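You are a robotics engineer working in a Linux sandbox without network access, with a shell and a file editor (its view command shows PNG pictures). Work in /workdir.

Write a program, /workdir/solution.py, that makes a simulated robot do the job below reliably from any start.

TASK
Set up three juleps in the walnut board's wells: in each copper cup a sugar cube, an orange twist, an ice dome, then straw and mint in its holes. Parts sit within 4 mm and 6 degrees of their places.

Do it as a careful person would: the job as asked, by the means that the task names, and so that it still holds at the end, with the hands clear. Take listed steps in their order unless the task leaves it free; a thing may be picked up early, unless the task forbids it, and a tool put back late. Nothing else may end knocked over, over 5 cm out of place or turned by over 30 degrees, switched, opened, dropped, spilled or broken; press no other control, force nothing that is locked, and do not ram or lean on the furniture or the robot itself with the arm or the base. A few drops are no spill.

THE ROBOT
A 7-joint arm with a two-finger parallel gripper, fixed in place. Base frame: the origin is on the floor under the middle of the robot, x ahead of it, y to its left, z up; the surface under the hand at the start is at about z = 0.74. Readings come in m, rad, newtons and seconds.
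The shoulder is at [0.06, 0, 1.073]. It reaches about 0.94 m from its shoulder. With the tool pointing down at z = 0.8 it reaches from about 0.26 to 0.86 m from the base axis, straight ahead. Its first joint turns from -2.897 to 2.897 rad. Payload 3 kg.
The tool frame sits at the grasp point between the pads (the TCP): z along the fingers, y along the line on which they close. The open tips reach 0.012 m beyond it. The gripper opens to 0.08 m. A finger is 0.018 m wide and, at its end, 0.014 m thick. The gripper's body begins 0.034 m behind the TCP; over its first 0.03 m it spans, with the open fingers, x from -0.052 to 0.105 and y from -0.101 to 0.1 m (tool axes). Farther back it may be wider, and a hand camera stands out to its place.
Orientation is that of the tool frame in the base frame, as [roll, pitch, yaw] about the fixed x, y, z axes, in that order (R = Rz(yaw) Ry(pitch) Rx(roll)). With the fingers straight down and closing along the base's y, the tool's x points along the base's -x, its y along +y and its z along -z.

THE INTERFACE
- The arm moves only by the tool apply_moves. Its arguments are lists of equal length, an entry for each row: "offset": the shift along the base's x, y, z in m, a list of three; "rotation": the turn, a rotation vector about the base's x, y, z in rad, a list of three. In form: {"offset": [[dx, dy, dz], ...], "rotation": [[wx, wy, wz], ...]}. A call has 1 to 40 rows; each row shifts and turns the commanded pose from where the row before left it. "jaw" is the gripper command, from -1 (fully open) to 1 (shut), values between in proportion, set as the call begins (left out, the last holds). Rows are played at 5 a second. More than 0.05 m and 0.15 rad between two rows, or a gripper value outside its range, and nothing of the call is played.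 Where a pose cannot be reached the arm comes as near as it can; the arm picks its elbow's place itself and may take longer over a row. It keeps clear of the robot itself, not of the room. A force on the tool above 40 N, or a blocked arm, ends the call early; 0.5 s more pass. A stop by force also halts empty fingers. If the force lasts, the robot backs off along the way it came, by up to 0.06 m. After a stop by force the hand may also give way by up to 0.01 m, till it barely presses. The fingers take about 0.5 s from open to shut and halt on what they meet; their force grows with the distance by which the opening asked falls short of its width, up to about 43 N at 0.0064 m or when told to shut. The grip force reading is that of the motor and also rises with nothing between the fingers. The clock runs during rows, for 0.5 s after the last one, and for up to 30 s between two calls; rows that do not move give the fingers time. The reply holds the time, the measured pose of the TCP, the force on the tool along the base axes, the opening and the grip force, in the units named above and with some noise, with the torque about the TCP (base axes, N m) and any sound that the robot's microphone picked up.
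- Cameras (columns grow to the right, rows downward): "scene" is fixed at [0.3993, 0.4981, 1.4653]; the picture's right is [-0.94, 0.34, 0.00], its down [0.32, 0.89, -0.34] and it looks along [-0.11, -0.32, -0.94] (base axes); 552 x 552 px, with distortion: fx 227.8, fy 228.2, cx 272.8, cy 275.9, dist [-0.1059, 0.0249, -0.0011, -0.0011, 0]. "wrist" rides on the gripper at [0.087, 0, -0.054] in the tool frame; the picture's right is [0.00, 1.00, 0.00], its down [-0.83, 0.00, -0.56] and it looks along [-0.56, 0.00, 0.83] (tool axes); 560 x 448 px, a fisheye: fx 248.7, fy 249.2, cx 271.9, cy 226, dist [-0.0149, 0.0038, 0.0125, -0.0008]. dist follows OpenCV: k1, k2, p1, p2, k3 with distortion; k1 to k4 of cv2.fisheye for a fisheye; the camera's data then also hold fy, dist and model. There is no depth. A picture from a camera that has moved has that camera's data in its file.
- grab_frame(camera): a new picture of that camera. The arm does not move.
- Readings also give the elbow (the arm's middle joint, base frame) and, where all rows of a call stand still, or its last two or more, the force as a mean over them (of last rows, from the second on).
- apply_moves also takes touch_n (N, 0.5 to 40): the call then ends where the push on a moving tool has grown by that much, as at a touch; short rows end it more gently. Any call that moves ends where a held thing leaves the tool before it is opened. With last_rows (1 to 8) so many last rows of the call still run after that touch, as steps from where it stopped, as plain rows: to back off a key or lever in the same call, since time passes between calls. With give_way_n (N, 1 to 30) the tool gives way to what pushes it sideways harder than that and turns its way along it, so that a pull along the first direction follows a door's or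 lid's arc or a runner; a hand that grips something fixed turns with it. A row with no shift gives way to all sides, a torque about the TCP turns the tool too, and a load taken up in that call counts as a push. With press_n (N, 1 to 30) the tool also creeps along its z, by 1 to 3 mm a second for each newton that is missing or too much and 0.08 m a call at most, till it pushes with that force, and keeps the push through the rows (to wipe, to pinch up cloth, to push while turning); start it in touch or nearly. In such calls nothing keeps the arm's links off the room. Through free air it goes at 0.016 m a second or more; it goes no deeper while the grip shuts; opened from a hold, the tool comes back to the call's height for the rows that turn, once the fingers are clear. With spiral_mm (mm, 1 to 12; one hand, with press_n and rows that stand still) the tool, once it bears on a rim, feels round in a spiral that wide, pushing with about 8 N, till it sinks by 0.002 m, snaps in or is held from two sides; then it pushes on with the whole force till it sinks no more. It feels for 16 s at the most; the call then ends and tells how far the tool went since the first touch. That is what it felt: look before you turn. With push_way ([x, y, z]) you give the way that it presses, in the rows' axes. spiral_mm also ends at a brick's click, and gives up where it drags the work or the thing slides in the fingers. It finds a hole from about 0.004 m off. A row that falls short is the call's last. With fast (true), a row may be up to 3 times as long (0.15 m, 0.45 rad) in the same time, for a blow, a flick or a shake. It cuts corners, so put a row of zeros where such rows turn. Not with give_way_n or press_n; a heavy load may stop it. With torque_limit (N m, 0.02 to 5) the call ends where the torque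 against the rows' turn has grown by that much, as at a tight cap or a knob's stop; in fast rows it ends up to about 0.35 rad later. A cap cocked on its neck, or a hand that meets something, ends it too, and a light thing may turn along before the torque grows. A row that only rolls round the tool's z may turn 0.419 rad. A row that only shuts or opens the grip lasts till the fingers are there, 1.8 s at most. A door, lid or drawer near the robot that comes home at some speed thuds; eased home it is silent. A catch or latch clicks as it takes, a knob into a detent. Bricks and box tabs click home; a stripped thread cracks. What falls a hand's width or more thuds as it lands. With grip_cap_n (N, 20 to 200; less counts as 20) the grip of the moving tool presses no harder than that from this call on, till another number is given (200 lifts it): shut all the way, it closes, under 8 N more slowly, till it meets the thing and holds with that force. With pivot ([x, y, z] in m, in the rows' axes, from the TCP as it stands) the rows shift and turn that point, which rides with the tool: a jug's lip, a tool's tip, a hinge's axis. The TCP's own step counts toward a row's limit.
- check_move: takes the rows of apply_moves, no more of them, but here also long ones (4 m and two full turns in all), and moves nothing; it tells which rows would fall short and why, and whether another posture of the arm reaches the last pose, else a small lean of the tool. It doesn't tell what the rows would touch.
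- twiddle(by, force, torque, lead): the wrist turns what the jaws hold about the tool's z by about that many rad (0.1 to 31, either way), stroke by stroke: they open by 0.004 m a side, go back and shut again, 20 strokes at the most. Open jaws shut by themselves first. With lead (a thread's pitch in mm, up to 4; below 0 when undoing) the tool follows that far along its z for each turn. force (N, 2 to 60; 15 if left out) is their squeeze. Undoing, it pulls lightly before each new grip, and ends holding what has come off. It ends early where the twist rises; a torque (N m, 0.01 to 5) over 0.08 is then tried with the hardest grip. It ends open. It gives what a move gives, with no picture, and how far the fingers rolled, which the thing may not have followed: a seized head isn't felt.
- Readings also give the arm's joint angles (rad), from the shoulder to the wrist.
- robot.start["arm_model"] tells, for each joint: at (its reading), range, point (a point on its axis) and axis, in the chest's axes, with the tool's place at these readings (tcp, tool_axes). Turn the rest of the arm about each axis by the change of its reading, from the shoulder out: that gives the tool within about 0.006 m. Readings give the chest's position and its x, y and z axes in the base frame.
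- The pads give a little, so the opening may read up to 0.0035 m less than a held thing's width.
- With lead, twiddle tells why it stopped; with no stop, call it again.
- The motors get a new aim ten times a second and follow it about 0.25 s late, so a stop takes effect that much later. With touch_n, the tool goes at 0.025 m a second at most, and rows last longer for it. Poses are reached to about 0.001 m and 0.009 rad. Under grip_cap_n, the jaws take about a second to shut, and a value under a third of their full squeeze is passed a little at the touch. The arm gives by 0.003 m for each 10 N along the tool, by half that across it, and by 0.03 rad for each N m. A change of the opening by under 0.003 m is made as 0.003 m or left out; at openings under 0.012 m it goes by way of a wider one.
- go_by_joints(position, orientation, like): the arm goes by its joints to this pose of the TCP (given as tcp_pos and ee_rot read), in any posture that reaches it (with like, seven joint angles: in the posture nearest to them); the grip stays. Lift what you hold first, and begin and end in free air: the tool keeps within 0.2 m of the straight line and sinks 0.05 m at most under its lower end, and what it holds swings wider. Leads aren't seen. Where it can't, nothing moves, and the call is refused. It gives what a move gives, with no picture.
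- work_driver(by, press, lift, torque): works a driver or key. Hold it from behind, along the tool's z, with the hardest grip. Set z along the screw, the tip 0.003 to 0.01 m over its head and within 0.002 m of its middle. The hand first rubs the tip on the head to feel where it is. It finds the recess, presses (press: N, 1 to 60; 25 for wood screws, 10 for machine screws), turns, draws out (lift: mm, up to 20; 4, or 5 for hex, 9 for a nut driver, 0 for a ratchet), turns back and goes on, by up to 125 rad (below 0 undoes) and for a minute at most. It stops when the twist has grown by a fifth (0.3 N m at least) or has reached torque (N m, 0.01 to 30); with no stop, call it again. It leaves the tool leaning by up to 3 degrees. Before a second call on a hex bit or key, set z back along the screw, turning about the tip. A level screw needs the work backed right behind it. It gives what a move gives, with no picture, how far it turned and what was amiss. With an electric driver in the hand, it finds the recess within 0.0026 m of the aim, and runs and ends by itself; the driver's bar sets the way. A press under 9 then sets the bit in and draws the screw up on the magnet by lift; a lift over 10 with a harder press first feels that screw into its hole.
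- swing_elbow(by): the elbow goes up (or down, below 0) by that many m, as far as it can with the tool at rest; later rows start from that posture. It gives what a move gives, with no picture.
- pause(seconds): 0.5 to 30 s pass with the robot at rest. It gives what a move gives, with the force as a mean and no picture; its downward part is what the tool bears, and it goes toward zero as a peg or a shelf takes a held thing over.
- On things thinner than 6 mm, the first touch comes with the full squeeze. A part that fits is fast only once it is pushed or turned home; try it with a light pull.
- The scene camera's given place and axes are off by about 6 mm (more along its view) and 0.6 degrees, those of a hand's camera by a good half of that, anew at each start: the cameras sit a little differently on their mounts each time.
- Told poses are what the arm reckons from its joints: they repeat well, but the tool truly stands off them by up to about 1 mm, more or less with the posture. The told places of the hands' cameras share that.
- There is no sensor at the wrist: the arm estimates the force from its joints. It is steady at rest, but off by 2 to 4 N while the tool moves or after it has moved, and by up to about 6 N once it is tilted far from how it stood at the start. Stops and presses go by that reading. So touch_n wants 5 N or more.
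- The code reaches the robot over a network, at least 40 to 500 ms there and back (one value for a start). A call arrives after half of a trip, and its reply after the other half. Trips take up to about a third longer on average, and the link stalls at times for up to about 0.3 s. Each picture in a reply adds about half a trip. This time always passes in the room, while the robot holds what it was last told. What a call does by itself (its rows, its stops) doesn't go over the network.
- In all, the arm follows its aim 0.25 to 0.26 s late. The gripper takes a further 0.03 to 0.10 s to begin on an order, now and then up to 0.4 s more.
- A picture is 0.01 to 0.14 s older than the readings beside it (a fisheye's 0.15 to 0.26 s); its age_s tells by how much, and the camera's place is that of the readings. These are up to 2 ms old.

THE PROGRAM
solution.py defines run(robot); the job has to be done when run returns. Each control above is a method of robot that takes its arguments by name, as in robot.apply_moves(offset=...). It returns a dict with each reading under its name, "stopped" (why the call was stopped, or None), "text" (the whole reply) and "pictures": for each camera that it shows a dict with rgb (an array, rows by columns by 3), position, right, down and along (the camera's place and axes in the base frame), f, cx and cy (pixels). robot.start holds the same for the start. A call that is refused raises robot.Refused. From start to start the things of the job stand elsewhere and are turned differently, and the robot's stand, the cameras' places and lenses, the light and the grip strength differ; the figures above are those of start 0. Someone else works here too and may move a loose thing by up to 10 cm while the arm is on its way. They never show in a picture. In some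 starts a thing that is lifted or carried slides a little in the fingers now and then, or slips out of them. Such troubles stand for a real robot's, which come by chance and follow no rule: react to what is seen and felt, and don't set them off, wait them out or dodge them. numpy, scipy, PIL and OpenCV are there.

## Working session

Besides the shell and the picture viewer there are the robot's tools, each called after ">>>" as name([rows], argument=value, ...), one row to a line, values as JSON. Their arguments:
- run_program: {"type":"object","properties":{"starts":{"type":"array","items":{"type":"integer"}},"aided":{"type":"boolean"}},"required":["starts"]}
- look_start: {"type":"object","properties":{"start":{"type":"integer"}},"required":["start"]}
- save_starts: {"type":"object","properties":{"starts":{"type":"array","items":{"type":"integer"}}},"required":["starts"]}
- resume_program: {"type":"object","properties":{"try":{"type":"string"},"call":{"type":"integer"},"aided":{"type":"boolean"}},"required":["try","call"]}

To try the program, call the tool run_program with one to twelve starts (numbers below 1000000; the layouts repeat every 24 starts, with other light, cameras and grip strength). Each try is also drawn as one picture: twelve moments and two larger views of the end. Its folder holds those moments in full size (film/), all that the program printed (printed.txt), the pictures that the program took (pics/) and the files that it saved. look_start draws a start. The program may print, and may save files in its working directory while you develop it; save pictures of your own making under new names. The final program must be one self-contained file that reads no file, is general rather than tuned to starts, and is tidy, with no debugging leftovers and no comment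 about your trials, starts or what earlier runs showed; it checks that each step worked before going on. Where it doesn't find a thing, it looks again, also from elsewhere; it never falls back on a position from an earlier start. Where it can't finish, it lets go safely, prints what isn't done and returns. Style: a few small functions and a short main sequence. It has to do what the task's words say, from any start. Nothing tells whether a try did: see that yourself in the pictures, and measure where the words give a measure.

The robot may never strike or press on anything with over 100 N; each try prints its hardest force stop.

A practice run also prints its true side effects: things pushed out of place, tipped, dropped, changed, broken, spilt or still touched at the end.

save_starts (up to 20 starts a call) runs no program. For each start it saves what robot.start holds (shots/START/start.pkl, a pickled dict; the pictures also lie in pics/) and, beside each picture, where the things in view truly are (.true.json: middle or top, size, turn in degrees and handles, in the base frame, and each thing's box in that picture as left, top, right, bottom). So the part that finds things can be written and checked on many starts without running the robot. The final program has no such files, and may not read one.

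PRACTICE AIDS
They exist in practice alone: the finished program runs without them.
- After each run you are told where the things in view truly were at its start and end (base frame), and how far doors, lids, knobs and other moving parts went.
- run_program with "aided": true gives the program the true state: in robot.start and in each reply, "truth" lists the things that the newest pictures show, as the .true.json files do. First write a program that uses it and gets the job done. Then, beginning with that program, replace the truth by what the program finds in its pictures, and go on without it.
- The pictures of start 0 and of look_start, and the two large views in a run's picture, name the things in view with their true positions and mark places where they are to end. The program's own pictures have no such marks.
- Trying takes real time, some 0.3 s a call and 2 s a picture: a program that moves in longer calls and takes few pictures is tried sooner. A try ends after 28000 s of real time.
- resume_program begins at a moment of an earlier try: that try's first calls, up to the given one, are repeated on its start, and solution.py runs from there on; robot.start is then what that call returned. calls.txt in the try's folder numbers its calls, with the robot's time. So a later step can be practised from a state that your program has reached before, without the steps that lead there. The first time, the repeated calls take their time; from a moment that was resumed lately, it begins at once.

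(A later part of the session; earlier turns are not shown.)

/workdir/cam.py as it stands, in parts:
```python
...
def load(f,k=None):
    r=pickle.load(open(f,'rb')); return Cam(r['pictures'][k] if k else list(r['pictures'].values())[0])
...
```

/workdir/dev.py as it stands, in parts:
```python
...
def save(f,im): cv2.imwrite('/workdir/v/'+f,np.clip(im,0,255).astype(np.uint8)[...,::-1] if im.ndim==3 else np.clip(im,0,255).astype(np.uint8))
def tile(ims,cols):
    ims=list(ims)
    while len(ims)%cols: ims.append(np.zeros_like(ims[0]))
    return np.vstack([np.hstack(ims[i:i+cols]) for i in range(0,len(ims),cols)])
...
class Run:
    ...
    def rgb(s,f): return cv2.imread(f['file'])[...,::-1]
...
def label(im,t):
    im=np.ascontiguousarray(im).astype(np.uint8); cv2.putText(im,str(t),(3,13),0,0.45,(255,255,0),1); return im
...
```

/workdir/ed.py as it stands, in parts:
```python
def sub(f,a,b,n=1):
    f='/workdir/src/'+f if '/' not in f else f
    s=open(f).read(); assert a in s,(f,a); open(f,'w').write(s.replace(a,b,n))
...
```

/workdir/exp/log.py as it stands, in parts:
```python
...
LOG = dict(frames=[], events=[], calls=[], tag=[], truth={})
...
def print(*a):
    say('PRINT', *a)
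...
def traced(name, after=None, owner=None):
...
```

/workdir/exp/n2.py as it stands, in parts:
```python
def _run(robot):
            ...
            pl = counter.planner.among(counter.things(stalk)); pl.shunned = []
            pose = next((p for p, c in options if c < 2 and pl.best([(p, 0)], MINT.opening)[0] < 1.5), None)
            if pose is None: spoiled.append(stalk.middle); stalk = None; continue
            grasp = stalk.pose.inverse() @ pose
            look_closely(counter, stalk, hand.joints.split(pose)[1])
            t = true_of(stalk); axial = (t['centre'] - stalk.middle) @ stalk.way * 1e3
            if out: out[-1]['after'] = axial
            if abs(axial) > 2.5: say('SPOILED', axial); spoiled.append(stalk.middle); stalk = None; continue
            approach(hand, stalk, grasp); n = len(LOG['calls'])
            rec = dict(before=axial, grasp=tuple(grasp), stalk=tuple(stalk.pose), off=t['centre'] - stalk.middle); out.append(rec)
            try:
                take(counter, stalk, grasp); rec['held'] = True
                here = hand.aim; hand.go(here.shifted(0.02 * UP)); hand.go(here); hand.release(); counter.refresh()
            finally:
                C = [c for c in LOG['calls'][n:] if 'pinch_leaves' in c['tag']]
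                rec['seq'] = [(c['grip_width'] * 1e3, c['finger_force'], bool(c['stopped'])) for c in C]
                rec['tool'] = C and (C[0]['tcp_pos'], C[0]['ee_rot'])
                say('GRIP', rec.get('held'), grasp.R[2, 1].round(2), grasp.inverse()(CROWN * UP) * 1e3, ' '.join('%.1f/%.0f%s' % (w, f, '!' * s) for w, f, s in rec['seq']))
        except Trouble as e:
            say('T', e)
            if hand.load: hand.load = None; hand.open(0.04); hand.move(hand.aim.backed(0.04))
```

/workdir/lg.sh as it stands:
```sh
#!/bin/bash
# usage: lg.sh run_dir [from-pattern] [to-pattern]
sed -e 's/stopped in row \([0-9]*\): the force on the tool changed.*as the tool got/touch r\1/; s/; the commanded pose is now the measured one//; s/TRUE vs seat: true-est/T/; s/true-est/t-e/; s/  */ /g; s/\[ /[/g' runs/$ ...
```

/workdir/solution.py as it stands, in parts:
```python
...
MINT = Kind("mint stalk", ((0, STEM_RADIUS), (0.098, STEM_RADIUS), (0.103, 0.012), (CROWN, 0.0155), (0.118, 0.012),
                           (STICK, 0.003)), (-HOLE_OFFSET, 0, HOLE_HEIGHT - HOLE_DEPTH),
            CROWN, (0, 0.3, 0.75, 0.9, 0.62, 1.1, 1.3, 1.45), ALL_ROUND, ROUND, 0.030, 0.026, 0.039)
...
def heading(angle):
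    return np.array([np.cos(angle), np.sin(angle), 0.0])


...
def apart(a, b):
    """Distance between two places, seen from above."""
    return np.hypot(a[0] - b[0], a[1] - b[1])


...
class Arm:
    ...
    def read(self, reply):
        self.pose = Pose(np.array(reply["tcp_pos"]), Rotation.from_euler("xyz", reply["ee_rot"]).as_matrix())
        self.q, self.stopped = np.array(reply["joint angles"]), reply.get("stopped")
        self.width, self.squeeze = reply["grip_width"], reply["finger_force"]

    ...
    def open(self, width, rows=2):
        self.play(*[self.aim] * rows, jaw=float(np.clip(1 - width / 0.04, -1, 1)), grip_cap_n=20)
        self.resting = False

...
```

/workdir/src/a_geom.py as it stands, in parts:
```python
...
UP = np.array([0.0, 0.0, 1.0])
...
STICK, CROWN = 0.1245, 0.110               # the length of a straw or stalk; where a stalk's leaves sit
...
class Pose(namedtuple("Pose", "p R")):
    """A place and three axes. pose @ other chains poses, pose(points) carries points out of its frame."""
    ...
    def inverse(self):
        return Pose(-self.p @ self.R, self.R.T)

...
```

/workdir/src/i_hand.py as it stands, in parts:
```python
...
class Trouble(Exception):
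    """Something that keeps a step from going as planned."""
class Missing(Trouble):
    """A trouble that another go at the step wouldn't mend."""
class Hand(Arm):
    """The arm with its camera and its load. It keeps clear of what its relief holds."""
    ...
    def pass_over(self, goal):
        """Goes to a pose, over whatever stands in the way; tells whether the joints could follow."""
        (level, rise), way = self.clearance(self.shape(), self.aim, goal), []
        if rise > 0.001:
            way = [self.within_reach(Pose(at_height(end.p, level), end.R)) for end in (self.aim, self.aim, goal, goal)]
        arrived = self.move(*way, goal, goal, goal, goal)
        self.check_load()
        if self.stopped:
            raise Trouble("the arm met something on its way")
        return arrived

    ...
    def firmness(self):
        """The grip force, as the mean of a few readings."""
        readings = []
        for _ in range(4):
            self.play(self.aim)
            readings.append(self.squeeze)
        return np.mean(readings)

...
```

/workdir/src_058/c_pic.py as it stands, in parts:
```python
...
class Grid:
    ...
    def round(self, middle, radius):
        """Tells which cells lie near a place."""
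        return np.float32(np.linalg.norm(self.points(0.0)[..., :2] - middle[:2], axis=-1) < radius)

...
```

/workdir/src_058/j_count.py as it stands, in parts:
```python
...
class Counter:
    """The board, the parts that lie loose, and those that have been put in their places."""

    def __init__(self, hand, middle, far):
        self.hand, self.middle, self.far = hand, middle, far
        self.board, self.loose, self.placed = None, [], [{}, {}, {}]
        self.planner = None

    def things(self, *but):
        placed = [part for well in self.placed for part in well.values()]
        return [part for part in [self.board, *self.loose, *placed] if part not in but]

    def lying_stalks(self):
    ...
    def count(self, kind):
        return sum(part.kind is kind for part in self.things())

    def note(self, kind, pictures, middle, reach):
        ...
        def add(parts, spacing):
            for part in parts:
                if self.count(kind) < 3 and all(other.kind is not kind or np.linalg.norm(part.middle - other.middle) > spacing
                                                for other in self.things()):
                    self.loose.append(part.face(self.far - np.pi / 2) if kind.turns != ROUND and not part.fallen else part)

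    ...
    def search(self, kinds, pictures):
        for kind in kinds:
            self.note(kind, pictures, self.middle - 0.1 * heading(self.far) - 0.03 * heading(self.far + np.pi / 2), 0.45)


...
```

```bash
cd /workdir && ./lg.sh 061_start152 | grep -v -E "held|leaves|choose" | awk 'NR>20' | head -50 | cut -c1-200; cat > t183.py <<'E'
from dev import *
r=Run('061_start152')
print(r.L['middle'],r.L['far'])
st=[i for i,c in enumerate(r.L['calls']) if c['stopped'] and 'force' in c['stopped'] and 'left' not in c['stopped']]
print(st[:10])
F=[f for f in r.F if st[0]-40<=f['call']<=st[0]+20]
save('a.png',tile([label(cv2.resize(r.rgb(f),(420,336)),'%d %s %s'%(f['call'],f['tag'],(f['p']*1e3).round())) for f in F[-12:]],4))
E
python3 t183.py
```

```text
230  T the mint stalk isn't where it was
244  about [array([765.9, -38.5, 750. ]), array([769.1, 190.2, 749.6]), array([476.5, -289. , 749.6])]
244  T the mint stalk isn't where it was
258  about [array([765.9, -38.5, 750. ]), array([769.1, 190.2, 749.6]), array([481.8, -319.5, 751.4])]
258  T the mint stalk isn't where it was
272  about [array([765.9, -38.5, 750. ]), array([769.1, 190.2, 749.6]), array([482.5, -341. , 750.1])]
272  T the mint stalk isn't where it was
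286  about [array([765.9, -38.5, 750. ]), array([769.1, 190.2, 749.6]), array([486.3, -366.2, 750.7])]
286  T the mint stalk isn't where it was
300  about [array([765.9, -38.5, 750. ]), array([769.1, 190.2, 749.6]), array([485.3, -406.4, 748.5])]
300  T the mint stalk isn't where it was
316  about [array([765.9, -38.5, 750. ]), array([769.1, 190.2, 749.6]), array([485.4, -445.2, 749. ])]
316  T the mint stalk isn't where it was
330  about [array([765.9, -38.5, 750. ]), array([769.1, 190.2, 749.6]), array([485.6, -471.2, 750.5])]
330  T the mint stalk isn't where it was
346  about [array([765.9, -38.5, 750. ]), array([769.1, 190.2, 749.6]), array([486.9, -506.2, 749.3])]
346  T the mint stalk isn't where it was
360  about [array([765.9, -38.5, 750. ]), array([769.1, 190.2, 749.6]), array([487.8, -534.3, 749.2])]
360  T the mint stalk isn't where it was
376  about [array([765.9, -38.5, 750. ]), array([769.1, 190.2, 749.6]), array([488.3, -566.8, 750. ])]
376  T the mint stalk isn't where it was
390  about [array([765.9, -38.5, 750. ]), array([769.1, 190.2, 749.6]), array([493. , -603.4, 749.3])]
390  T the mint stalk isn't where it was
396  STOP look_closely stopped in row 5: the force on the tool passed its limit at 123 N (the readings are from after the stop) [-1.4, 0.4, -0.3] [0.4467, -0.6864, 0.888]
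396  T the arm met something on its way
410  about [array([765.9, -38.5, 750. ]), array([769.1, 190.2, 749.6]), array([497.3, -642.3, 749. ])]
410  T the mint stalk isn't where it was
414  STOP look_closely stopped in row 6: the force on the tool passed its limit at 152 N (the readings are from after the stop) [-2.2, 3.6, -0.3] [0.557, -0.6887, 0.8802]
414  T the arm met something on its way
416  STOP look_closely stopped in row 5: the force on the tool passed its limit at 48 N (the readings are from after the stop) [-0.5, 2.3, 0.9] [0.5318, -0.6799, 0.875]
416  T the arm met something on its way
427  STOP look_closely/look_about stopped in row 10: the force on the tool passed its limit at 62 N (the readings are from after the stop) [0.1, 0.2, 0.0] [0.497, -0.6598
427  T the arm met something on its way
438  STOP look_closely/look_about stopped in row 10: the force on the tool passed its limit at 53 N (the readings are from after the stop) [-3.1, 5.0, 0.4] [0.496, -0.659
438  T the arm met something on its way
440  STOP look_closely stopped in row 3: the force on the tool passed its limit at 40 N (the readings are from after the stop) [-0.7, 4.1, 1.4] [0.4823, -0.6663, 0.9084]
440  T the arm met something on its way
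444  STOP look_closely stopped in row 6: the force on the tool passed its limit at 90 N (the readings are from after the stop) [-0.3, 0.0, 0.6] [0.5569, -0.688, 0.8826]
444  T the arm met something on its way
448  STOP look_closely stopped in row 6: the force on the tool passed its limit at 157 N (the readings are from after the stop) [-3.4, 5.0, 1.5] [0.5563, -0.6885, 0.8788]
448  T the arm met something on its way
457  STOP look_closely/look_about stopped in row 9: the force on the tool passed its limit at 43 N (the readings are from after the stop) [-1.0, 2.2, 1.3] [0.5014, -0.652
457  T the arm met something on its way
466  STOP look_closely/look_about stopped in row 9: the force on the tool passed its limit at 47 N (the readings are from after the stop) [-0.9, 1.9, 0.3] [0.504, -0.6511
466  T the arm met something on its way
470  STOP look_closely stopped in row 6: the force on the tool passed its limit at 108 N (the readings are from after the stop) [-1.0, 0.9, 1.7] [0.5533, -0.6873, 0.8821]
470  T the arm met something on its way
481  STOP look_closely/look_about stopped in row 10: the force on the tool passed its limit at 66 N (the readings are from after the stop) [-0.8, -0.4, 0.4] [0.4962, -0.6
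481  T the arm met something on its way
492  STOP look_closely/look_about stopped in row 10: the force on the tool passed its limit at 54 N (the readings are from after the stop) [-4.0, 6.1, 3.3] [0.4918, -0.65
[0.67 0.09 0.  ] 0.04452855802110864
[395, 413, 415, 426, 437, 439, 443, 447, 456, 465]
```

View /workdir/v/a.png

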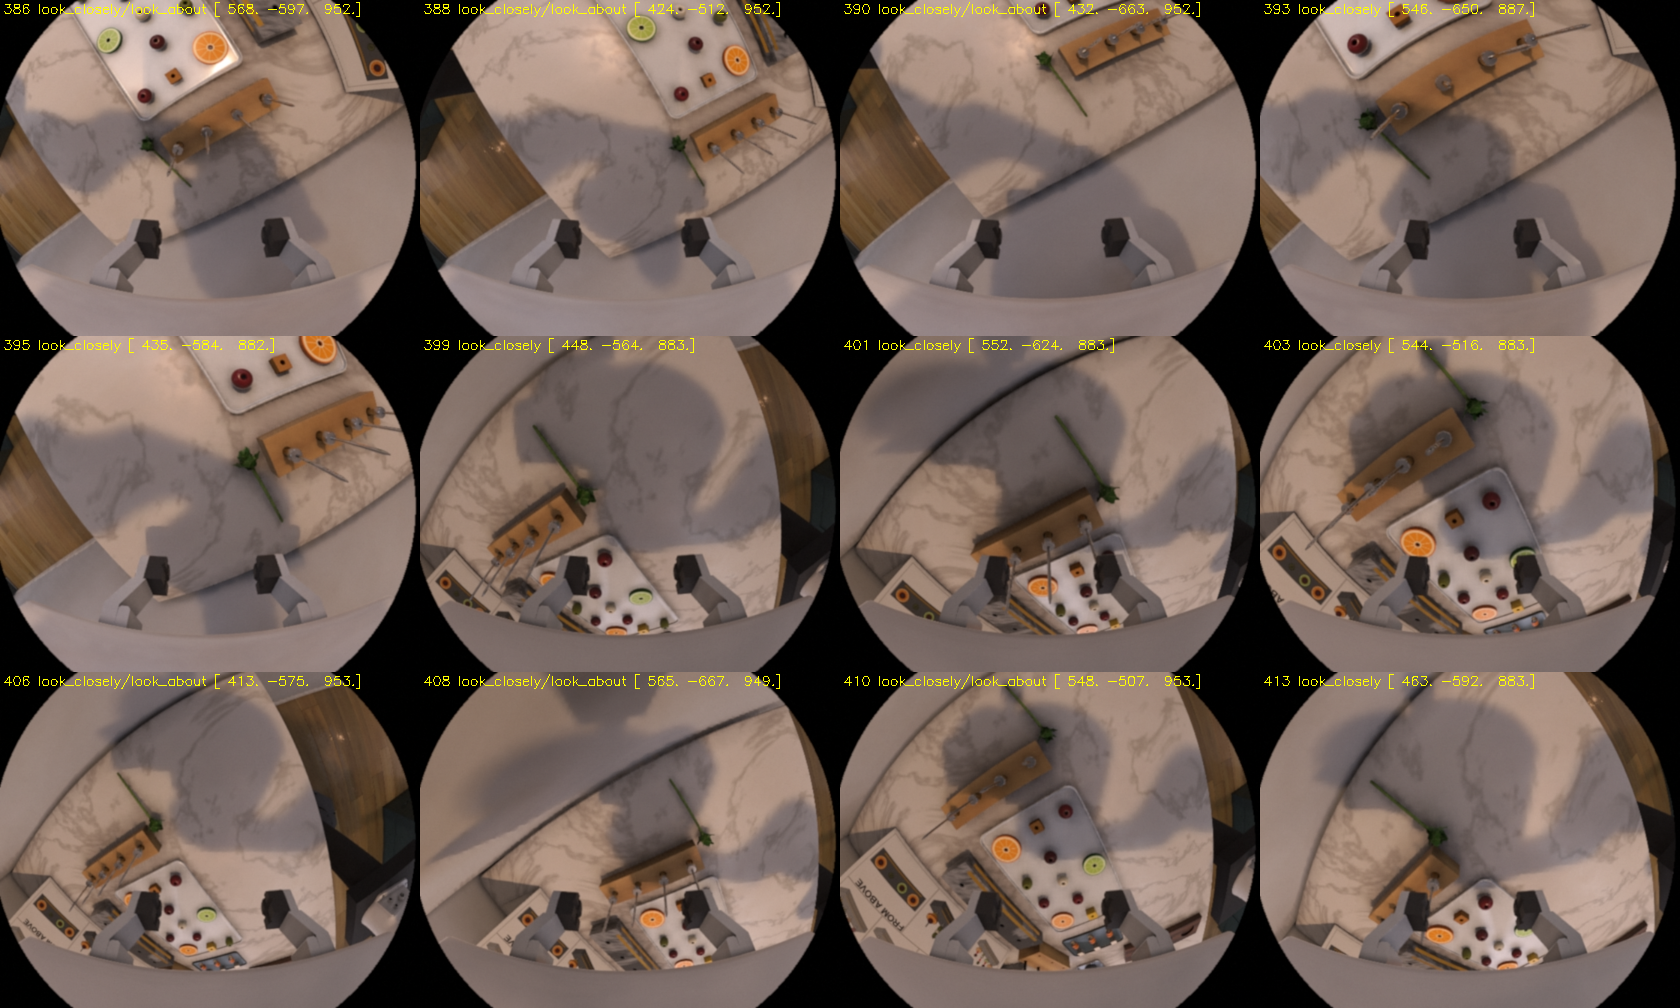

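```bash
cd /workdir && cp -r src src_061 && python3 - <<'E'
from ed import *
sub('src/j_count.py','''        self.board, self.loose, self.placed = None, [], [{}, {}, {}]
''','''        self.centre = middle - 0.1 * heading(far) - 0.03 * heading(far + np.pi / 2)
        self.board, self.loose, self.placed = None, [], [{}, {}, {}]
''')
sub('src/j_count.py','''have been put in their places."""

''','''have been put in their places."""
    REACH = 0.45  # of the area round the centre that is surveyed; the hand follows no part beyond it

''')
sub('src/j_count.py','''                if self.count(kind) < 3 and all(other.kind is not kind or np.linalg.norm(part.middle - other.middle) > spacing
                                                for other in self.things()):
''','''                gaps = [np.linalg.norm(part.middle - other.middle) for other in self.things() if other.kind is kind]
                if len(gaps) < 3 and min(gaps, default=1.0) > spacing and apart(part.middle, self.centre) < self.REACH + 0.05:
''')
sub('src/j_count.py','''self.middle - 0.1 * heading(self.far) - 0.03 * heading(self.far + np.pi / 2), 0.45)''','''self.centre, self.REACH)''')
sub('src/i_hand.py','''raise Trouble("the arm met something on its way")''','''raise Missing("the arm met something on its way")''')
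E
cat > exp/n3.py <<'E'

VAR = [0]
def pinch_b(self):
    for width in min(self.span + 0.0025, MINT.width) + 0.0037 - 0.0031 * np.arange(5):
        self.open(width, rows=3)
        if self.width < width - 0.0015: break
        if self.squeeze > 5 and self.firmness() > 7: return True
    return False
def pinch_c(self):
    top = min(self.span + 0.0025, MINT.width) - 0.0023
    self.open(top + 0.0062, rows=3); self.open(top + 0.0031, rows=3)
    for width in top - np.arange(0, 0.0072, 0.0009):
        self.open(width, rows=4)
        if self.width < width - 0.0015: break
        if self.squeeze > 5 and self.firmness() > 7: return True
        self.open(width + 0.003)
    return False
Hand.pinch_leaves = lambda self: (pinch_b, pinch_c)[VAR[0] % 2](self)
traced('pinch_leaves', None, Hand)
_open = Hand.open
def open_(self, width, rows=2):
    _open(self, width, rows); LOG['calls'][-1]['asked'] = width
Hand.open = open_
E
sed -e "s/approach(hand, stalk, grasp); n = len(LOG\['calls'\])/approach(hand, stalk, grasp); n = len(LOG['calls']); VAR[0] += 1/" -e "s/rec = dict(before=axial,/rec = dict(var=VAR[0] % 2, before=axial,/" -e "s/rec\['tool'\] = /rec['asked'] = [c.get('asked') for c in C]; rec['tool'] = /" -e "s/> 0.45\]/> 0.5]/" exp/n2.py >> exp/n3.py; ./mk.sh exp/log.py exp/n3.py && python3 -c "import ast;ast.parse(open('solution.py').read())"; tail -22 exp/n3.py | head -12
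```

```text
            options = [options[k] for k in rng.permutation(len(options))[:60]]
            pl = counter.planner.among(counter.things(stalk)); pl.shunned = []
            pose = next((p for p, c in options if c < 2 and pl.best([(p, 0)], MINT.opening)[0] < 1.5), None)
            if pose is None: spoiled.append(stalk.middle); stalk = None; continue
            grasp = stalk.pose.inverse() @ pose
            look_closely(counter, stalk, hand.joints.split(pose)[1])
            t = true_of(stalk); axial = (t['centre'] - stalk.middle) @ stalk.way * 1e3
            if out: out[-1]['after'] = axial
            if abs(axial) > 2.5: say('SPOILED', axial); spoiled.append(stalk.middle); stalk = None; continue
            approach(hand, stalk, grasp); n = len(LOG['calls']); VAR[0] += 1
            rec = dict(var=VAR[0] % 2, before=axial, grasp=tuple(grasp), stalk=tuple(stalk.pose), off=t['centre'] - stalk.middle); out.append(rec)
            try:
```

>>> run_program(starts=[144,145,147,149,150,152,153,154], aided=true)

```text
start 144: the program ran to its end; ended at 1226 s after 875 calls; force stops 0; side effects: none; picture: runs/062_start144/film.png
truly, at the start (base frame, m): walnut serving board middle [0.359, 0.505, 0.751], turned -45.0 degrees; copper julep cup middle [0.257, 0.393, 0.787], turned 1.0 degrees; white sugar cube middle [0.515, 0.318, 0.751], turned -47.0 degrees; orange twist middle [0.546, 0.284, 0.751], turned -53.0 degrees; crushed ice dome middle [0.389, 0.632, 0.784], turned -44.0 degrees; black paper straw middle [0.626, 0.495, 0.808], turned -40.0 degrees; mint stalk middle [0.386, 0.177, 0.749], turned 53.0 degrees; copper julep cup middle [0.07, 0.505, 0.787], turned -133.0 degrees; white sugar cube middle [0.549,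 0.35, 0.751], turned -40.0 degrees; orange twist middle [0.581, 0.316, 0.751], turned -47.0 degrees; crushed ice dome middle [0.452, 0.571, 0.784], turned -44.0 degrees; black paper straw middle [0.664, 0.463, 0.808], turned -40.0 degrees; mint stalk middle [0.751, 0.5, 0.749], turned -64.0 degrees; copper julep cup middle [0.338, 0.747, 0.787], turned -44.0 degrees; white sugar cube middle [0.584, 0.382, 0.751], turned -33.0 degrees; orange twist middle [0.615, 0.348, 0.751], turned -41.0 degrees
truly, at the end (base frame, m): walnut serving board middle [0.359, 0.505, 0.751], turned -45.0 degrees; copper julep cup middle [0.257, 0.393, 0.787], turned 1.0 degrees; white sugar cube middle [0.515, 0.318, 0.751], turned -47.0 degrees; orange twist middle [0.546, 0.284, 0.751], turned -53.0 degrees; crushed ice dome middle [0.389, 0.632, 0.784], turned -44.0 degrees; black paper straw middle [0.626, 0.495, 0.808], turned -40.0 degrees; mint stalk middle [0.327, 0.182, 0.749], turned 64.0 degrees; copper julep cup middle [0.07, 0.505, 0.787], turned -133.0 degrees; white sugar cube middle [0.549, 0.35, 0.751], turned -40.0 degrees; orange twist middle [0.581, 0.316, 0.751], turned -47.0 degrees; crushed ice dome middle [0.452, 0.571, 0.784], turned -44.0 degrees; black paper straw middle [0.664, 0.463, 0.808], turned -40.0 degrees; mint stalk middle [0.751, 0.5, 0.749], turned -64.0 degrees; copper julep cup middle [0.338, 0.747, 0.787], turned -44.0 degrees; white sugar cube middle [0.584, 0.382, 0.751], turned -33.0 degrees; orange twist middle [0.615, 0.348, 0.751], turned -41.0 degrees

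start 145: the program ran to its end; ended at 574 s after 386 calls; force stops 0; side effects: jl mint0 broken; picture: runs/062_start145/film.png
truly, at the start (base frame, m): walnut serving board middle [0.346, 0.516, 0.751], turned -45.0 degrees; copper julep cup middle [0.128, 0.607, 0.787], turned -133.0 degrees; white sugar cube middle [0.483, 0.354, 0.751], turned -38.0 degrees; orange twist middle [0.52, 0.326, 0.751], turned -44.0 degrees; crushed ice dome middle [0.327, 0.692, 0.784], turned -46.0 degrees; black paper straw middle [0.593, 0.544, 0.808], turned -45.0 degrees; mint stalk middle [0.361, 0.283, 0.749], turned -71.0 degrees; copper julep cup middle [0.327, 0.833, 0.787], turned -37.0 degrees; white sugar cube middle [0.512, 0.391, 0.751], turned -31.0 degrees; orange twist middle [0.548, 0.363, 0.751], turned -38.0 degrees; crushed ice dome middle [0.389, 0.629, 0.784], turned -46.0 degrees; black paper straw middle [0.629, 0.508, 0.808], turned -45.0 degrees; mint stalk middle [0.27, 0.414, 0.749], turned -160.0 degrees; copper julep cup middle [0.433, 0.734, 0.787], turned 125.0 degrees; white sugar cube middle [0.541, 0.428, 0.751], turned -24.0 degrees; orange twist middle [0.577, 0.4, 0.751], turned -32.0 degrees
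truly, at the end (base frame, m): walnut serving board middle [0.346, 0.516, 0.751], turned -45.0 degrees; copper julep cup middle [0.128, 0.607, 0.787], turned -133.0 degrees; white sugar cube middle [0.483, 0.354, 0.751], turned -38.0 degrees; orange twist middle [0.52, 0.326, 0.751], turned -44.0 degrees; crushed ice dome middle [0.327, 0.692, 0.784], turned -46.0 degrees; black paper straw middle [0.593, 0.544, 0.808], turned -45.0 degrees; mint stalk middle [0.36, 0.293, 0.749], turned -61.0 degrees; copper julep cup middle [0.327, 0.833, 0.787], turned -37.0 degrees; white sugar cube middle [0.512, 0.391, 0.751], turned -31.0 degrees; orange twist middle [0.548, 0.363, 0.751], turned -38.0 degrees; crushed ice dome middle [0.389, 0.629, 0.784], turned -46.0 degrees; black paper straw middle [0.629, 0.508, 0.808], turned -45.0 degrees; mint stalk middle [0.337, 0.304, 0.75], turned -152.0 degrees; copper julep cup middle [0.433, 0.734, 0.787], turned 125.0 degrees; white sugar cube middle [0.541, 0.428, 0.751], turned -24.0 degrees; orange twist middle [0.577, 0.4, 0.751], turned -32.0 degrees

start 147: the program ran to its end; ended at 159 s after 111 calls; force stops 0; side effects: none; picture: runs/062_start147/film.png
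truly, at the start (base frame, m): walnut serving board middle [0.522, 0.43, 0.751], turned -46.0 degrees; copper julep cup middle [0.37, 0.58, 0.787], turned 157.0 degrees; white sugar cube middle [0.646, 0.272, 0.751], turned -49.0 degrees; orange twist middle [0.677, 0.237, 0.751], turned -55.0 degrees; crushed ice dome middle [0.53, 0.579, 0.784], turned -43.0 degrees; black paper straw middle [0.812, 0.428, 0.808], turned -51.0 degrees; mint stalk middle [0.684, 0.58, 0.749], turned -104.0 degrees; copper julep cup middle [0.382, 0.378, 0.787], turned -136.0 degrees; white sugar cube middle [0.682, 0.303, 0.751], turned -42.0 degrees; orange twist middle [0.712, 0.268, 0.751], turned -49.0 degrees; crushed ice dome middle [0.594, 0.519, 0.784], turned -43.0 degrees; black paper straw middle [0.844, 0.389, 0.808], turned -51.0 degrees; mint stalk middle [0.487, 0.282, 0.749], turned 0.0 degrees; copper julep cup middle [0.474, 0.717, 0.787], turned -16.0 degrees; white sugar cube middle [0.717, 0.334, 0.751], turned -35.0 degrees; orange twist middle [0.748, 0.299, 0.751], turned -43.0 degrees
truly, at the end (base frame, m): walnut serving board middle [0.522, 0.43, 0.751], turned -46.0 degrees; copper julep cup middle [0.37, 0.58, 0.787], turned 157.0 degrees; white sugar cube middle [0.646, 0.272, 0.751], turned -49.0 degrees; orange twist middle [0.677, 0.237, 0.751], turned -55.0 degrees; crushed ice dome middle [0.53, 0.579, 0.784], turned -43.0 degrees; black paper straw middle [0.812, 0.428, 0.808], turned -51.0 degrees; mint stalk middle [0.684, 0.58, 0.749], turned -104.0 degrees; copper julep cup middle [0.382, 0.378, 0.787], turned -136.0 degrees; white sugar cube middle [0.682, 0.303, 0.751], turned -42.0 degrees; orange twist middle [0.712, 0.268, 0.751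], turned -49.0 degrees; crushed ice dome middle [0.594, 0.519, 0.784], turned -43.0 degrees; black paper straw middle [0.844, 0.389, 0.808], turned -51.0 degrees; mint stalk middle [0.487, 0.283, 0.749], turned -2.0 degrees; copper julep cup middle [0.474, 0.717, 0.787], turned -16.0 degrees; white sugar cube middle [0.717, 0.334, 0.751], turned -35.0 degrees; orange twist middle [0.748, 0.299, 0.751], turned -43.0 degrees

start 149: the program ran to its end; ended at 245 s after 155 calls; force stops 0; side effects: jl mint0 broken; picture: runs/062_start149/film.png
truly, at the start (base frame, m): walnut serving board middle [0.562, 0.126, 0.751], turned -89.0 degrees; copper julep cup middle [0.521, 0.361, 0.787], turned -82.0 degrees; white sugar cube middle [0.55, -0.085, 0.751], turned -87.0 degrees; orange twist middle [0.552, -0.131, 0.751], turned -93.0 degrees; crushed ice dome middle [0.68, 0.223, 0.784], turned -90.0 degrees; black paper straw middle [0.757, -0.059, 0.808], turned -85.0 degrees; mint stalk middle [0.389, 0.132, 0.749], turned -152.0 degrees; copper julep cup middle [0.606, 0.34, 0.787], turned -85.0 degrees; white sugar cube middle [0.597, -0.082, 0.751], turned -80.0 degrees; orange twist middle [0.599, -0.128, 0.751], turned -87.0 degrees; crushed ice dome middle [0.68, 0.135, 0.784], turned -90.0 degrees; black paper straw middle [0.762, -0.109, 0.808], turned -85.0 degrees; mint stalk middle [0.754, 0.01, 0.754], turned 42.0 degrees; copper julep cup middle [0.745, 0.345, 0.787], turned -84.0 degrees; white sugar cube middle [0.643, -0.08, 0.751], turned -73.0 degrees; orange twist middle [0.646, -0.126, 0.751], turned -81.0 degrees
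truly, at the end (base frame, m): walnut serving board middle [0.562, 0.126, 0.751], turned -89.0 degrees; copper julep cup middle [0.521, 0.361, 0.787], turned -82.0 degrees; white sugar cube middle [0.55, -0.085, 0.751], turned -87.0 degrees; orange twist middle [0.552, -0.131, 0.751], turned -93.0 degrees; crushed ice dome middle [0.68, 0.223, 0.784], turned -90.0 degrees; black paper straw middle [0.757, -0.059, 0.808], turned -85.0 degrees; mint stalk middle [0.396, 0.129, 0.748], turned -151.0 degrees; copper julep cup middle [0.606, 0.34, 0.787], turned -85.0 degrees; white sugar cube middle [0.597, -0.082, 0.751], turned -80.0 degrees; orange twist middle [0.599, -0.128, 0.751], turned -87.0 degrees; crushed ice dome middle [0.68, 0.135, 0.784], turned -90.0 degrees; mint stalk middle [0.754, 0.01, 0.754], turned 42.0 degrees; copper julep cup middle [0.745, 0.345, 0.787], turned -84.0 degrees; orange twist middle [0.646, -0.126, 0.751], turned -81.0 degrees; crushed ice dome middle [0.68, 0.047, 0.784], turned -90.0 degrees; mint stalk middle [0.783, 0.162, 0.749], turned 32.0 degrees

start 150: the program ran to its end; ended at 1230 s after 871 calls; force stops 0; side effects: none; picture: runs/062_start150/film.png
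truly, at the start (base frame, m): walnut serving board middle [0.436, 0.186, 0.751], turned -178.0 degrees; copper julep cup middle [0.425, 0.31, 0.787], turned 74.0 degrees; white sugar cube middle [0.528, 0.044, 0.751], turned -86.0 degrees; orange twist middle [0.532, -0.002, 0.751], turned -92.0 degrees; crushed ice dome middle [0.665, 0.322, 0.784], turned -93.0 degrees; black paper straw middle [0.741, 0.036, 0.808], turned -88.0 degrees; mint stalk middle [0.468, 0.052, 0.749], turned -3.0 degrees; copper julep cup middle [0.758, 0.155, 0.787], turned 89.0 degrees; white sugar cube middle [0.575, 0.047, 0.751], turned -79.0 degrees; orange twist middle [0.579, 0.001, 0.751], turned -86.0 degrees; crushed ice dome middle [0.661, 0.234, 0.784], turned -93.0 degrees; black paper straw middle [0.742, -0.014, 0.808], turned -88.0 degrees; mint stalk middle [0.864, -0.062, 0.8], turned -89.0 degrees; copper julep cup middle [0.758, 0.418, 0.787], turned -169.0 degrees; white sugar cube middle [0.622, 0.05, 0.751], turned -72.0 degrees; orange twist middle [0.625, 0.004, 0.751], turned -80.0 degrees
truly, at the end (base frame, m): walnut serving board middle [0.435, 0.189, 0.751], turned -177.0 degrees; white sugar cube middle [0.528, 0.043, 0.751], turned -86.0 degrees; orange twist middle [0.532, -0.003, 0.751], turned -92.0 degrees; crushed ice dome middle [0.665, 0.322, 0.784], turned -93.0 degrees; black paper straw middle [0.741, 0.036, 0.808], turned -88.0 degrees; mint stalk middle [0.484, 0.088, 0.749], turned -23.0 degrees; copper julep cup middle [0.758, 0.155, 0.787], turned 89.0 degrees; white sugar cube middle [0.575, 0.047, 0.751], turned -78.0 degrees; orange twist middle [0.578, 0.001, 0.751], turned -86.0 degrees; crushed ice dome middle [0.661, 0.234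, 0.784], turned -93.0 degrees; black paper straw middle [0.742, -0.014, 0.808], turned -88.0 degrees; mint stalk middle [0.864, -0.062, 0.8], turned -89.0 degrees; copper julep cup middle [0.758, 0.418, 0.787], turned -169.0 degrees; white sugar cube middle [0.622, 0.05, 0.751], turned -72.0 degrees; orange twist middle [0.625, 0.004, 0.751], turned -80.0 degrees; crushed ice dome middle [0.657, 0.147, 0.784], turned -93.0 degrees

start 152: the program ran to its end; ended at 233 s after 163 calls; force stops 0; side effects: none; picture: runs/062_start152/film.png
truly, at the start (base frame, m): walnut serving board middle [0.427, 0.016, 0.751], turned 169.0 degrees; copper julep cup middle [0.416, 0.204, 0.787], turned 150.0 degrees; white sugar cube middle [0.568, -0.122, 0.751], turned -92.0 degrees; orange twist middle [0.566, -0.168, 0.751], turned -98.0 degrees; crushed ice dome middle [0.669, 0.18, 0.784], turned -87.0 degrees; black paper straw middle [0.769, -0.107, 0.808], turned -80.0 degrees; mint stalk middle [0.431, -0.156, 0.749], turned -161.0 degrees; copper julep cup middle [0.524, 0.185, 0.787], turned -70.0 degrees; white sugar cube middle [0.615, -0.123, 0.751], turned -85.0 degrees; orange twist middle [0.613, -0.169, 0.751], turned -92.0 degrees; crushed ice dome middle [0.673, 0.093, 0.784], turned -87.0 degrees; black paper straw middle [0.778, -0.156, 0.808], turned -80.0 degrees; mint stalk middle [0.767, 0.191, 0.749], turned 113.0 degrees; copper julep cup middle [0.742, 0.339, 0.787], turned 39.0 degrees; white sugar cube middle [0.662, -0.124, 0.751], turned -78.0 degrees; orange twist middle [0.66, -0.17, 0.751], turned -86.0 degrees
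truly, at the end (base frame, m): walnut serving board middle [0.427, 0.016, 0.751], turned 169.0 degrees; copper julep cup middle [0.416, 0.204, 0.787], turned 150.0 degrees; white sugar cube middle [0.568, -0.122, 0.751], turned -92.0 degrees; orange twist middle [0.566, -0.168, 0.751], turned -98.0 degrees; crushed ice dome middle [0.669, 0.18, 0.784], turned -87.0 degrees; black paper straw middle [0.769, -0.107, 0.808], turned -80.0 degrees; mint stalk middle [0.435, -0.161, 0.749], turned -160.0 degrees; copper julep cup middle [0.524, 0.185, 0.787], turned -70.0 degrees; white sugar cube middle [0.615, -0.123, 0.751], turned -85.0 degrees; orange twist middle [0.613, -0.169, 0.751], turned -92.0 degrees; crushed ice dome middle [0.673, 0.093, 0.784], turned -87.0 degrees; black paper straw middle [0.778, -0.156, 0.808], turned -80.0 degrees; mint stalk middle [0.767, 0.191, 0.749], turned 113.0 degrees; copper julep cup middle [0.742, 0.339, 0.787], turned 39.0 degrees; white sugar cube middle [0.662, -0.124, 0.751], turned -78.0 degrees; orange twist middle [0.66, -0.17, 0.751], turned -86.0 degrees

start 153: the program ran to its end; ended at 1211 s after 859 calls; force stops 0; side effects: none; picture: runs/062_start153/film.png
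truly, at the start (base frame, m): walnut serving board middle [0.249, 0.427, 0.751], turned -2.0 degrees; copper julep cup middle [0.072, 0.625, 0.787], turned -43.0 degrees; white sugar cube middle [0.467, 0.365, 0.751], turned -45.0 degrees; orange twist middle [0.499, 0.332, 0.751], turned -51.0 degrees; crushed ice dome middle [0.343, 0.682, 0.784], turned -47.0 degrees; black paper straw middle [0.601, 0.537, 0.808], turned -49.0 degrees; mint stalk middle [0.528, 0.638, 0.749], turned 48.0 degrees; copper julep cup middle [0.239, 0.719, 0.787], turned -47.0 degrees; white sugar cube middle [0.5, 0.398, 0.751], turned -38.0 degrees; orange twist middle [0.532, 0.366, 0.751], turned -45.0 degrees; crushed ice dome middle [0.403, 0.618, 0.784], turned -47.0 degrees; black paper straw middle [0.634, 0.499, 0.808], turned -49.0 degrees; mint stalk middle [0.364, 0.29, 0.749], turned 164.0 degrees; copper julep cup middle [0.308, 0.775, 0.787], turned -59.0 degrees; white sugar cube middle [0.533, 0.431, 0.751], turned -31.0 degrees; orange twist middle [0.566, 0.399, 0.751], turned -39.0 degrees
truly, at the end (base frame, m): walnut serving board middle [0.249, 0.427, 0.751], turned -2.0 degrees; copper julep cup middle [0.072, 0.625, 0.787], turned -43.0 degrees; white sugar cube middle [0.467, 0.365, 0.751], turned -45.0 degrees; orange twist middle [0.499, 0.332, 0.751], turned -51.0 degrees; crushed ice dome middle [0.343, 0.682, 0.784], turned -47.0 degrees; black paper straw middle [0.601, 0.537, 0.808], turned -49.0 degrees; mint stalk middle [0.528, 0.638, 0.749], turned 48.0 degrees; copper julep cup middle [0.239, 0.719, 0.787], turned -47.0 degrees; white sugar cube middle [0.5, 0.398, 0.751], turned -38.0 degrees; orange twist middle [0.532, 0.366, 0.751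], turned -45.0 degrees; crushed ice dome middle [0.403, 0.618, 0.784], turned -47.0 degrees; black paper straw middle [0.634, 0.499, 0.808], turned -49.0 degrees; mint stalk middle [0.32, 0.249, 0.749], turned 160.0 degrees; copper julep cup middle [0.308, 0.775, 0.787], turned -59.0 degrees; white sugar cube middle [0.533, 0.431, 0.751], turned -31.0 degrees; orange twist middle [0.566, 0.399, 0.751], turned -39.0 degrees

start 154: the program ran to its end; ended at 1189 s after 899 calls; force stops 0; side effects: none; picture: runs/062_start154/film.png
truly, at the start (base frame, m): walnut serving board middle [0.461, 0.079, 0.751], turned 7.0 degrees; copper julep cup middle [0.528, 0.343, 0.787], turned 29.0 degrees; white sugar cube middle [0.55, -0.063, 0.751], turned -86.0 degrees; orange twist middle [0.553, -0.109, 0.751], turned -92.0 degrees; crushed ice dome middle [0.68, 0.223, 0.784], turned -90.0 degrees; black paper straw middle [0.77, -0.058, 0.808], turned -82.0 degrees; mint stalk middle [0.59, 0.252, 0.749], turned -61.0 degrees; copper julep cup middle [0.443, 0.244, 0.787], turned 143.0 degrees; white sugar cube middle [0.597, -0.06, 0.751], turned -79.0 degrees; orange twist middle [0.6, -0.106, 0.751], turned -86.0 degrees; crushed ice dome middle [0.68, 0.135, 0.784], turned -90.0 degrees; black paper straw middle [0.777, -0.108, 0.808], turned -82.0 degrees; mint stalk middle [0.402, -0.078, 0.749], turned -89.0 degrees; copper julep cup middle [0.777, 0.204, 0.787], turned 91.0 degrees; white sugar cube middle [0.644, -0.057, 0.751], turned -72.0 degrees; orange twist middle [0.647, -0.103, 0.751], turned -80.0 degrees
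truly, at the end (base frame, m): walnut serving board middle [0.461, 0.079, 0.751], turned 7.0 degrees; white sugar cube middle [0.55, -0.063, 0.751], turned -86.0 degrees; orange twist middle [0.553, -0.109, 0.751], turned -92.0 degrees; black paper straw middle [0.77, -0.058, 0.808], turned -82.0 degrees; copper julep cup middle [0.443, 0.244, 0.787], turned 143.0 degrees; white sugar cube middle [0.597, -0.06, 0.751], turned -79.0 degrees; orange twist middle [0.6, -0.106, 0.751], turned -86.0 degrees; crushed ice dome middle [0.68, 0.135, 0.784], turned -90.0 degrees; black paper straw middle [0.777, -0.108, 0.808], turned -82.0 degrees; mint stalk middle [0.45, -0.059, 0.749], turned -85.0 degrees; copper julep cup middle [0.777, 0.204, 0.787], turned 91.0 degrees; white sugar cube middle [0.644, -0.057, 0.751], turned -72.0 degrees; orange twist middle [0.647, -0.103, 0.751], turned -80.0 degrees; crushed ice dome middle [0.68, 0.047, 0.784], turned -90.0 degrees; black paper straw middle [0.783, -0.157, 0.808], turned -82.0 degrees; mint stalk middle [0.771, 0.092, 0.749], turned 0.0 degrees
```

```bash
cd /workdir; cat > t184.py <<'E'
from dev import *
import sys
D=[]
for d in sorted(glob.glob('runs/%s_start*'%sys.argv[1])):
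    for g in pickle.load(open(d+'/log.pkl','rb')).get('grips',[]):
        if not g.get('seq'): continue
        T=Pose(np.array(g['tool'][0]),Rotation.from_euler('xyz',g['tool'][1]).as_matrix()); S=T.inverse()@Pose(*g['stalk'])
        way=S.R[:,2]; crown=S(CROWN*UP); mx=max(f for w,f,s in g['seq'])
        D.append((g['var'],d[-3:],way,crown*1e3,mx,g.get('held'),any(s for w,f,s in g['seq']),g['before'],g.get('after',np.nan),g['seq'],g['asked']))
for v,d,way,crown,mx,held,st,b,a,seq,asked in D:
    if mx>16 or not held or st or d in('145','147','149','152'): print(v,d,way.round(2),crown.round(),'max %.0f'%mx,held,'ax %.1f->%.1f'%(b,a),' '.join('%.1f>%.1f/%.0f%s'%(k*1e3,w,f,'!'*s) for (w,f,s),k in zip(seq,asked) if k and w<33)[-100:])
for v in sorted(set(x[0] for x in D)):
    S=[x for x in D if x[0]==v]; print(v,len(S),'bite',sum(x[4]>17 for x in S),'miss',sum(not x[5] for x in S),np.sort([x[4] for x in S]).round())
E
python3 t184.py 062 | cut -c1-200
```

```text
0 144 [-0.6  -0.65 -0.46] [6. 1. 6.] max 26 True ax -0.5->0.7 30.6>30.8/0 27.5>26.2/25!
0 144 [-0.5   0.65 -0.56] [-4.  1.  8.] max 24 None ax -0.2->-0.4 30.5>30.8/0 27.4>25.9/24!
1 145 [ 0.82 -0.56  0.14] [-8.  0.  1.] max 28 None ax 0.7->-0.0 30.8>31.0/0 27.7>28.1/0 30.7>31.0/0 26.8>27.1/0 29.8>30.0/0 25.9>26.1/1 28.9>29.0/0 25.0>22.8/28!
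0 145 [ 0.58  0.81 -0.1 ] [-5. -1.  1.] max 15 True ax -0.0->0.0 32.3>32.0/0 29.2>29.0/1 26.1>27.7/5 23.0>26.7/14
1 145 [-0.81  0.58 -0.09] [-5. -0.  7.] max 9 True ax 0.0->-0.5 30.8>30.4/0 27.7>28.4/4 30.7>31.4/0 26.8>28.1/6 29.8>28.1/6 25.9>28.1/6 28.9>28.1/6 25.0>27.4/9
0 145 [0.76 0.63 0.13] [-0. -0.  0.] max 11 True ax -0.5->-0.9 30.6>30.4/0 27.5>28.4/3 24.4>27.1/10
1 145 [-0.31 -0.83 -0.46] [ 0.  0. 10.] max 10 True ax -0.9->-1.0 32.3>32.0/0 29.2>29.0/0 26.1>27.1/3 29.1>30.0/0 25.2>26.7/6 28.2>26.7/6 24.3>26.1/9
0 145 [-0.72 -0.61 -0.34] [-0.  1.  7.] max 11 True ax -1.0->-0.7 30.6>31.0/0 27.5>28.1/4 24.4>26.7/11
1 145 [ 0.82 -0.56 -0.07] [-1.  0. 10.] max 8 True ax -0.7->-0.8 30.8>30.7/0 27.7>28.4/3 30.7>31.4/0 26.8>27.1/2! 29.8>30.4/0 25.9>27.1/4 28.9>27.1/3 25.0>26.4/8
0 145 [ 0.37  0.93 -0.  ] [-7.  1.  2.] max 8 True ax -0.8->-1.5 31.0>31.4/0 27.9>28.4/0 24.8>26.4/7
1 145 [ 0.61  0.64 -0.47] [6. 1. 7.] max 26 None ax -1.5->nan 30.8>31.0/0 27.7>25.1/26!
1 147 [-0.71  0.69 -0.09] [ 9. -0.  0.] max 24 None ax -0.6->-144.2 30.4>30.0/0 27.3>27.2/1 30.3>30.0/0 26.4>26.8/1 29.4>29.6/0 25.5>23.8/24!
1 149 [0.68 0.73 0.01] [-4. -0.  7.] max 10 True ax 0.1->-0.5 30.1>30.1/0 27.0>27.8/5 30.0>29.8/0 26.1>27.4/9
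0 149 [-0.7   0.67  0.25] [8. 1. 2.] max 8 True ax -0.5->0.0 30.4>30.2/0 27.3>27.4/0 24.2>25.4/8
1 149 [-0.74  0.67  0.03] [-0.  1.  7.] max 24 None ax 0.0->-4.9 30.6>30.6/0 27.5>25.0/24!
0 150 [-0.74  0.63  0.25] [-0.  1.  9.] max 12 True ax -0.9->0.2 30.6>31.0/0 27.5>31.4/0! 24.4>27.1/11
1 150 [ 0.76 -0.52 -0.39] [5. 1. 5.] max 26 True ax -0.0->0.0 30.8>31.2/0 27.7>26.4/26!
1 150 [ 0.76 -0.64  0.14] [-5.  1.  6.] max 26 None ax -0.3->-0.1 30.8>31.2/0 27.7>25.7/26!
1 150 [-0.77  0.62  0.17] [5. 1. 7.] max 24 None ax -1.0->-0.1 30.8>31.2/0 27.7>25.7/24!
0 150 [ 0.39  0.92 -0.04] [-8.  1.  4.] max 22 None ax 0.1->-1.8 31.1>31.2/0 28.0>25.4/22
1 152 [-0.84  0.54 -0.04] [-0.  0. 11.] max 12 True ax 0.3->0.2 30.8>30.4/0 27.7>28.3/3 30.7>31.4/0 26.8>27.9/6 29.8>31.0/0 25.9>27.2/12
0 152 [-0.81  0.55 -0.22] [-0. -0. 10.] max 18 True ax 0.2->-0.9 30.6>30.2/0 27.5>28.3/4 24.4>26.4/18
1 152 [-0.75 -0.65 -0.09] [ 4. -0.  0.] max 28 None ax -0.9->-4.3 30.7>30.6/0 27.6>24.9/28!
0 57 bite 4 miss 2 [ 8.  8.  8.  8.  8.  9.  9.  9.  9.  9.  9. 10. 10. 10. 10. 10. 10. 10. 10. 11. 11. 11. 11. 11. 11. 11. 11. 11. 11. 11. 11. 11. 11. 12. 12. 12. 12. 12. 12. 12. 12. 12.
 12. 13. 13. 13. 13. 13. 13. 14. 14. 14. 15. 18. 22. 24. 26.]
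1 63 bite 8 miss 7 [ 7.  8.  8.  8.  8.  8.  8.  8.  8.  8.  8.  8.  8.  8.  8.  8.  8.  8.  8.  8.  8.  8.  8.  8.  8.  8.  8.  8.  8.  8.  8.  8.  8.  9.  9.  9.  9.  9.  9.  9.  9.  9.
  9.  9. 10. 10. 10. 10. 10. 10. 10. 10. 10. 11. 12. 24. 24. 24. 26. 26. 26. 28. 28.]
```

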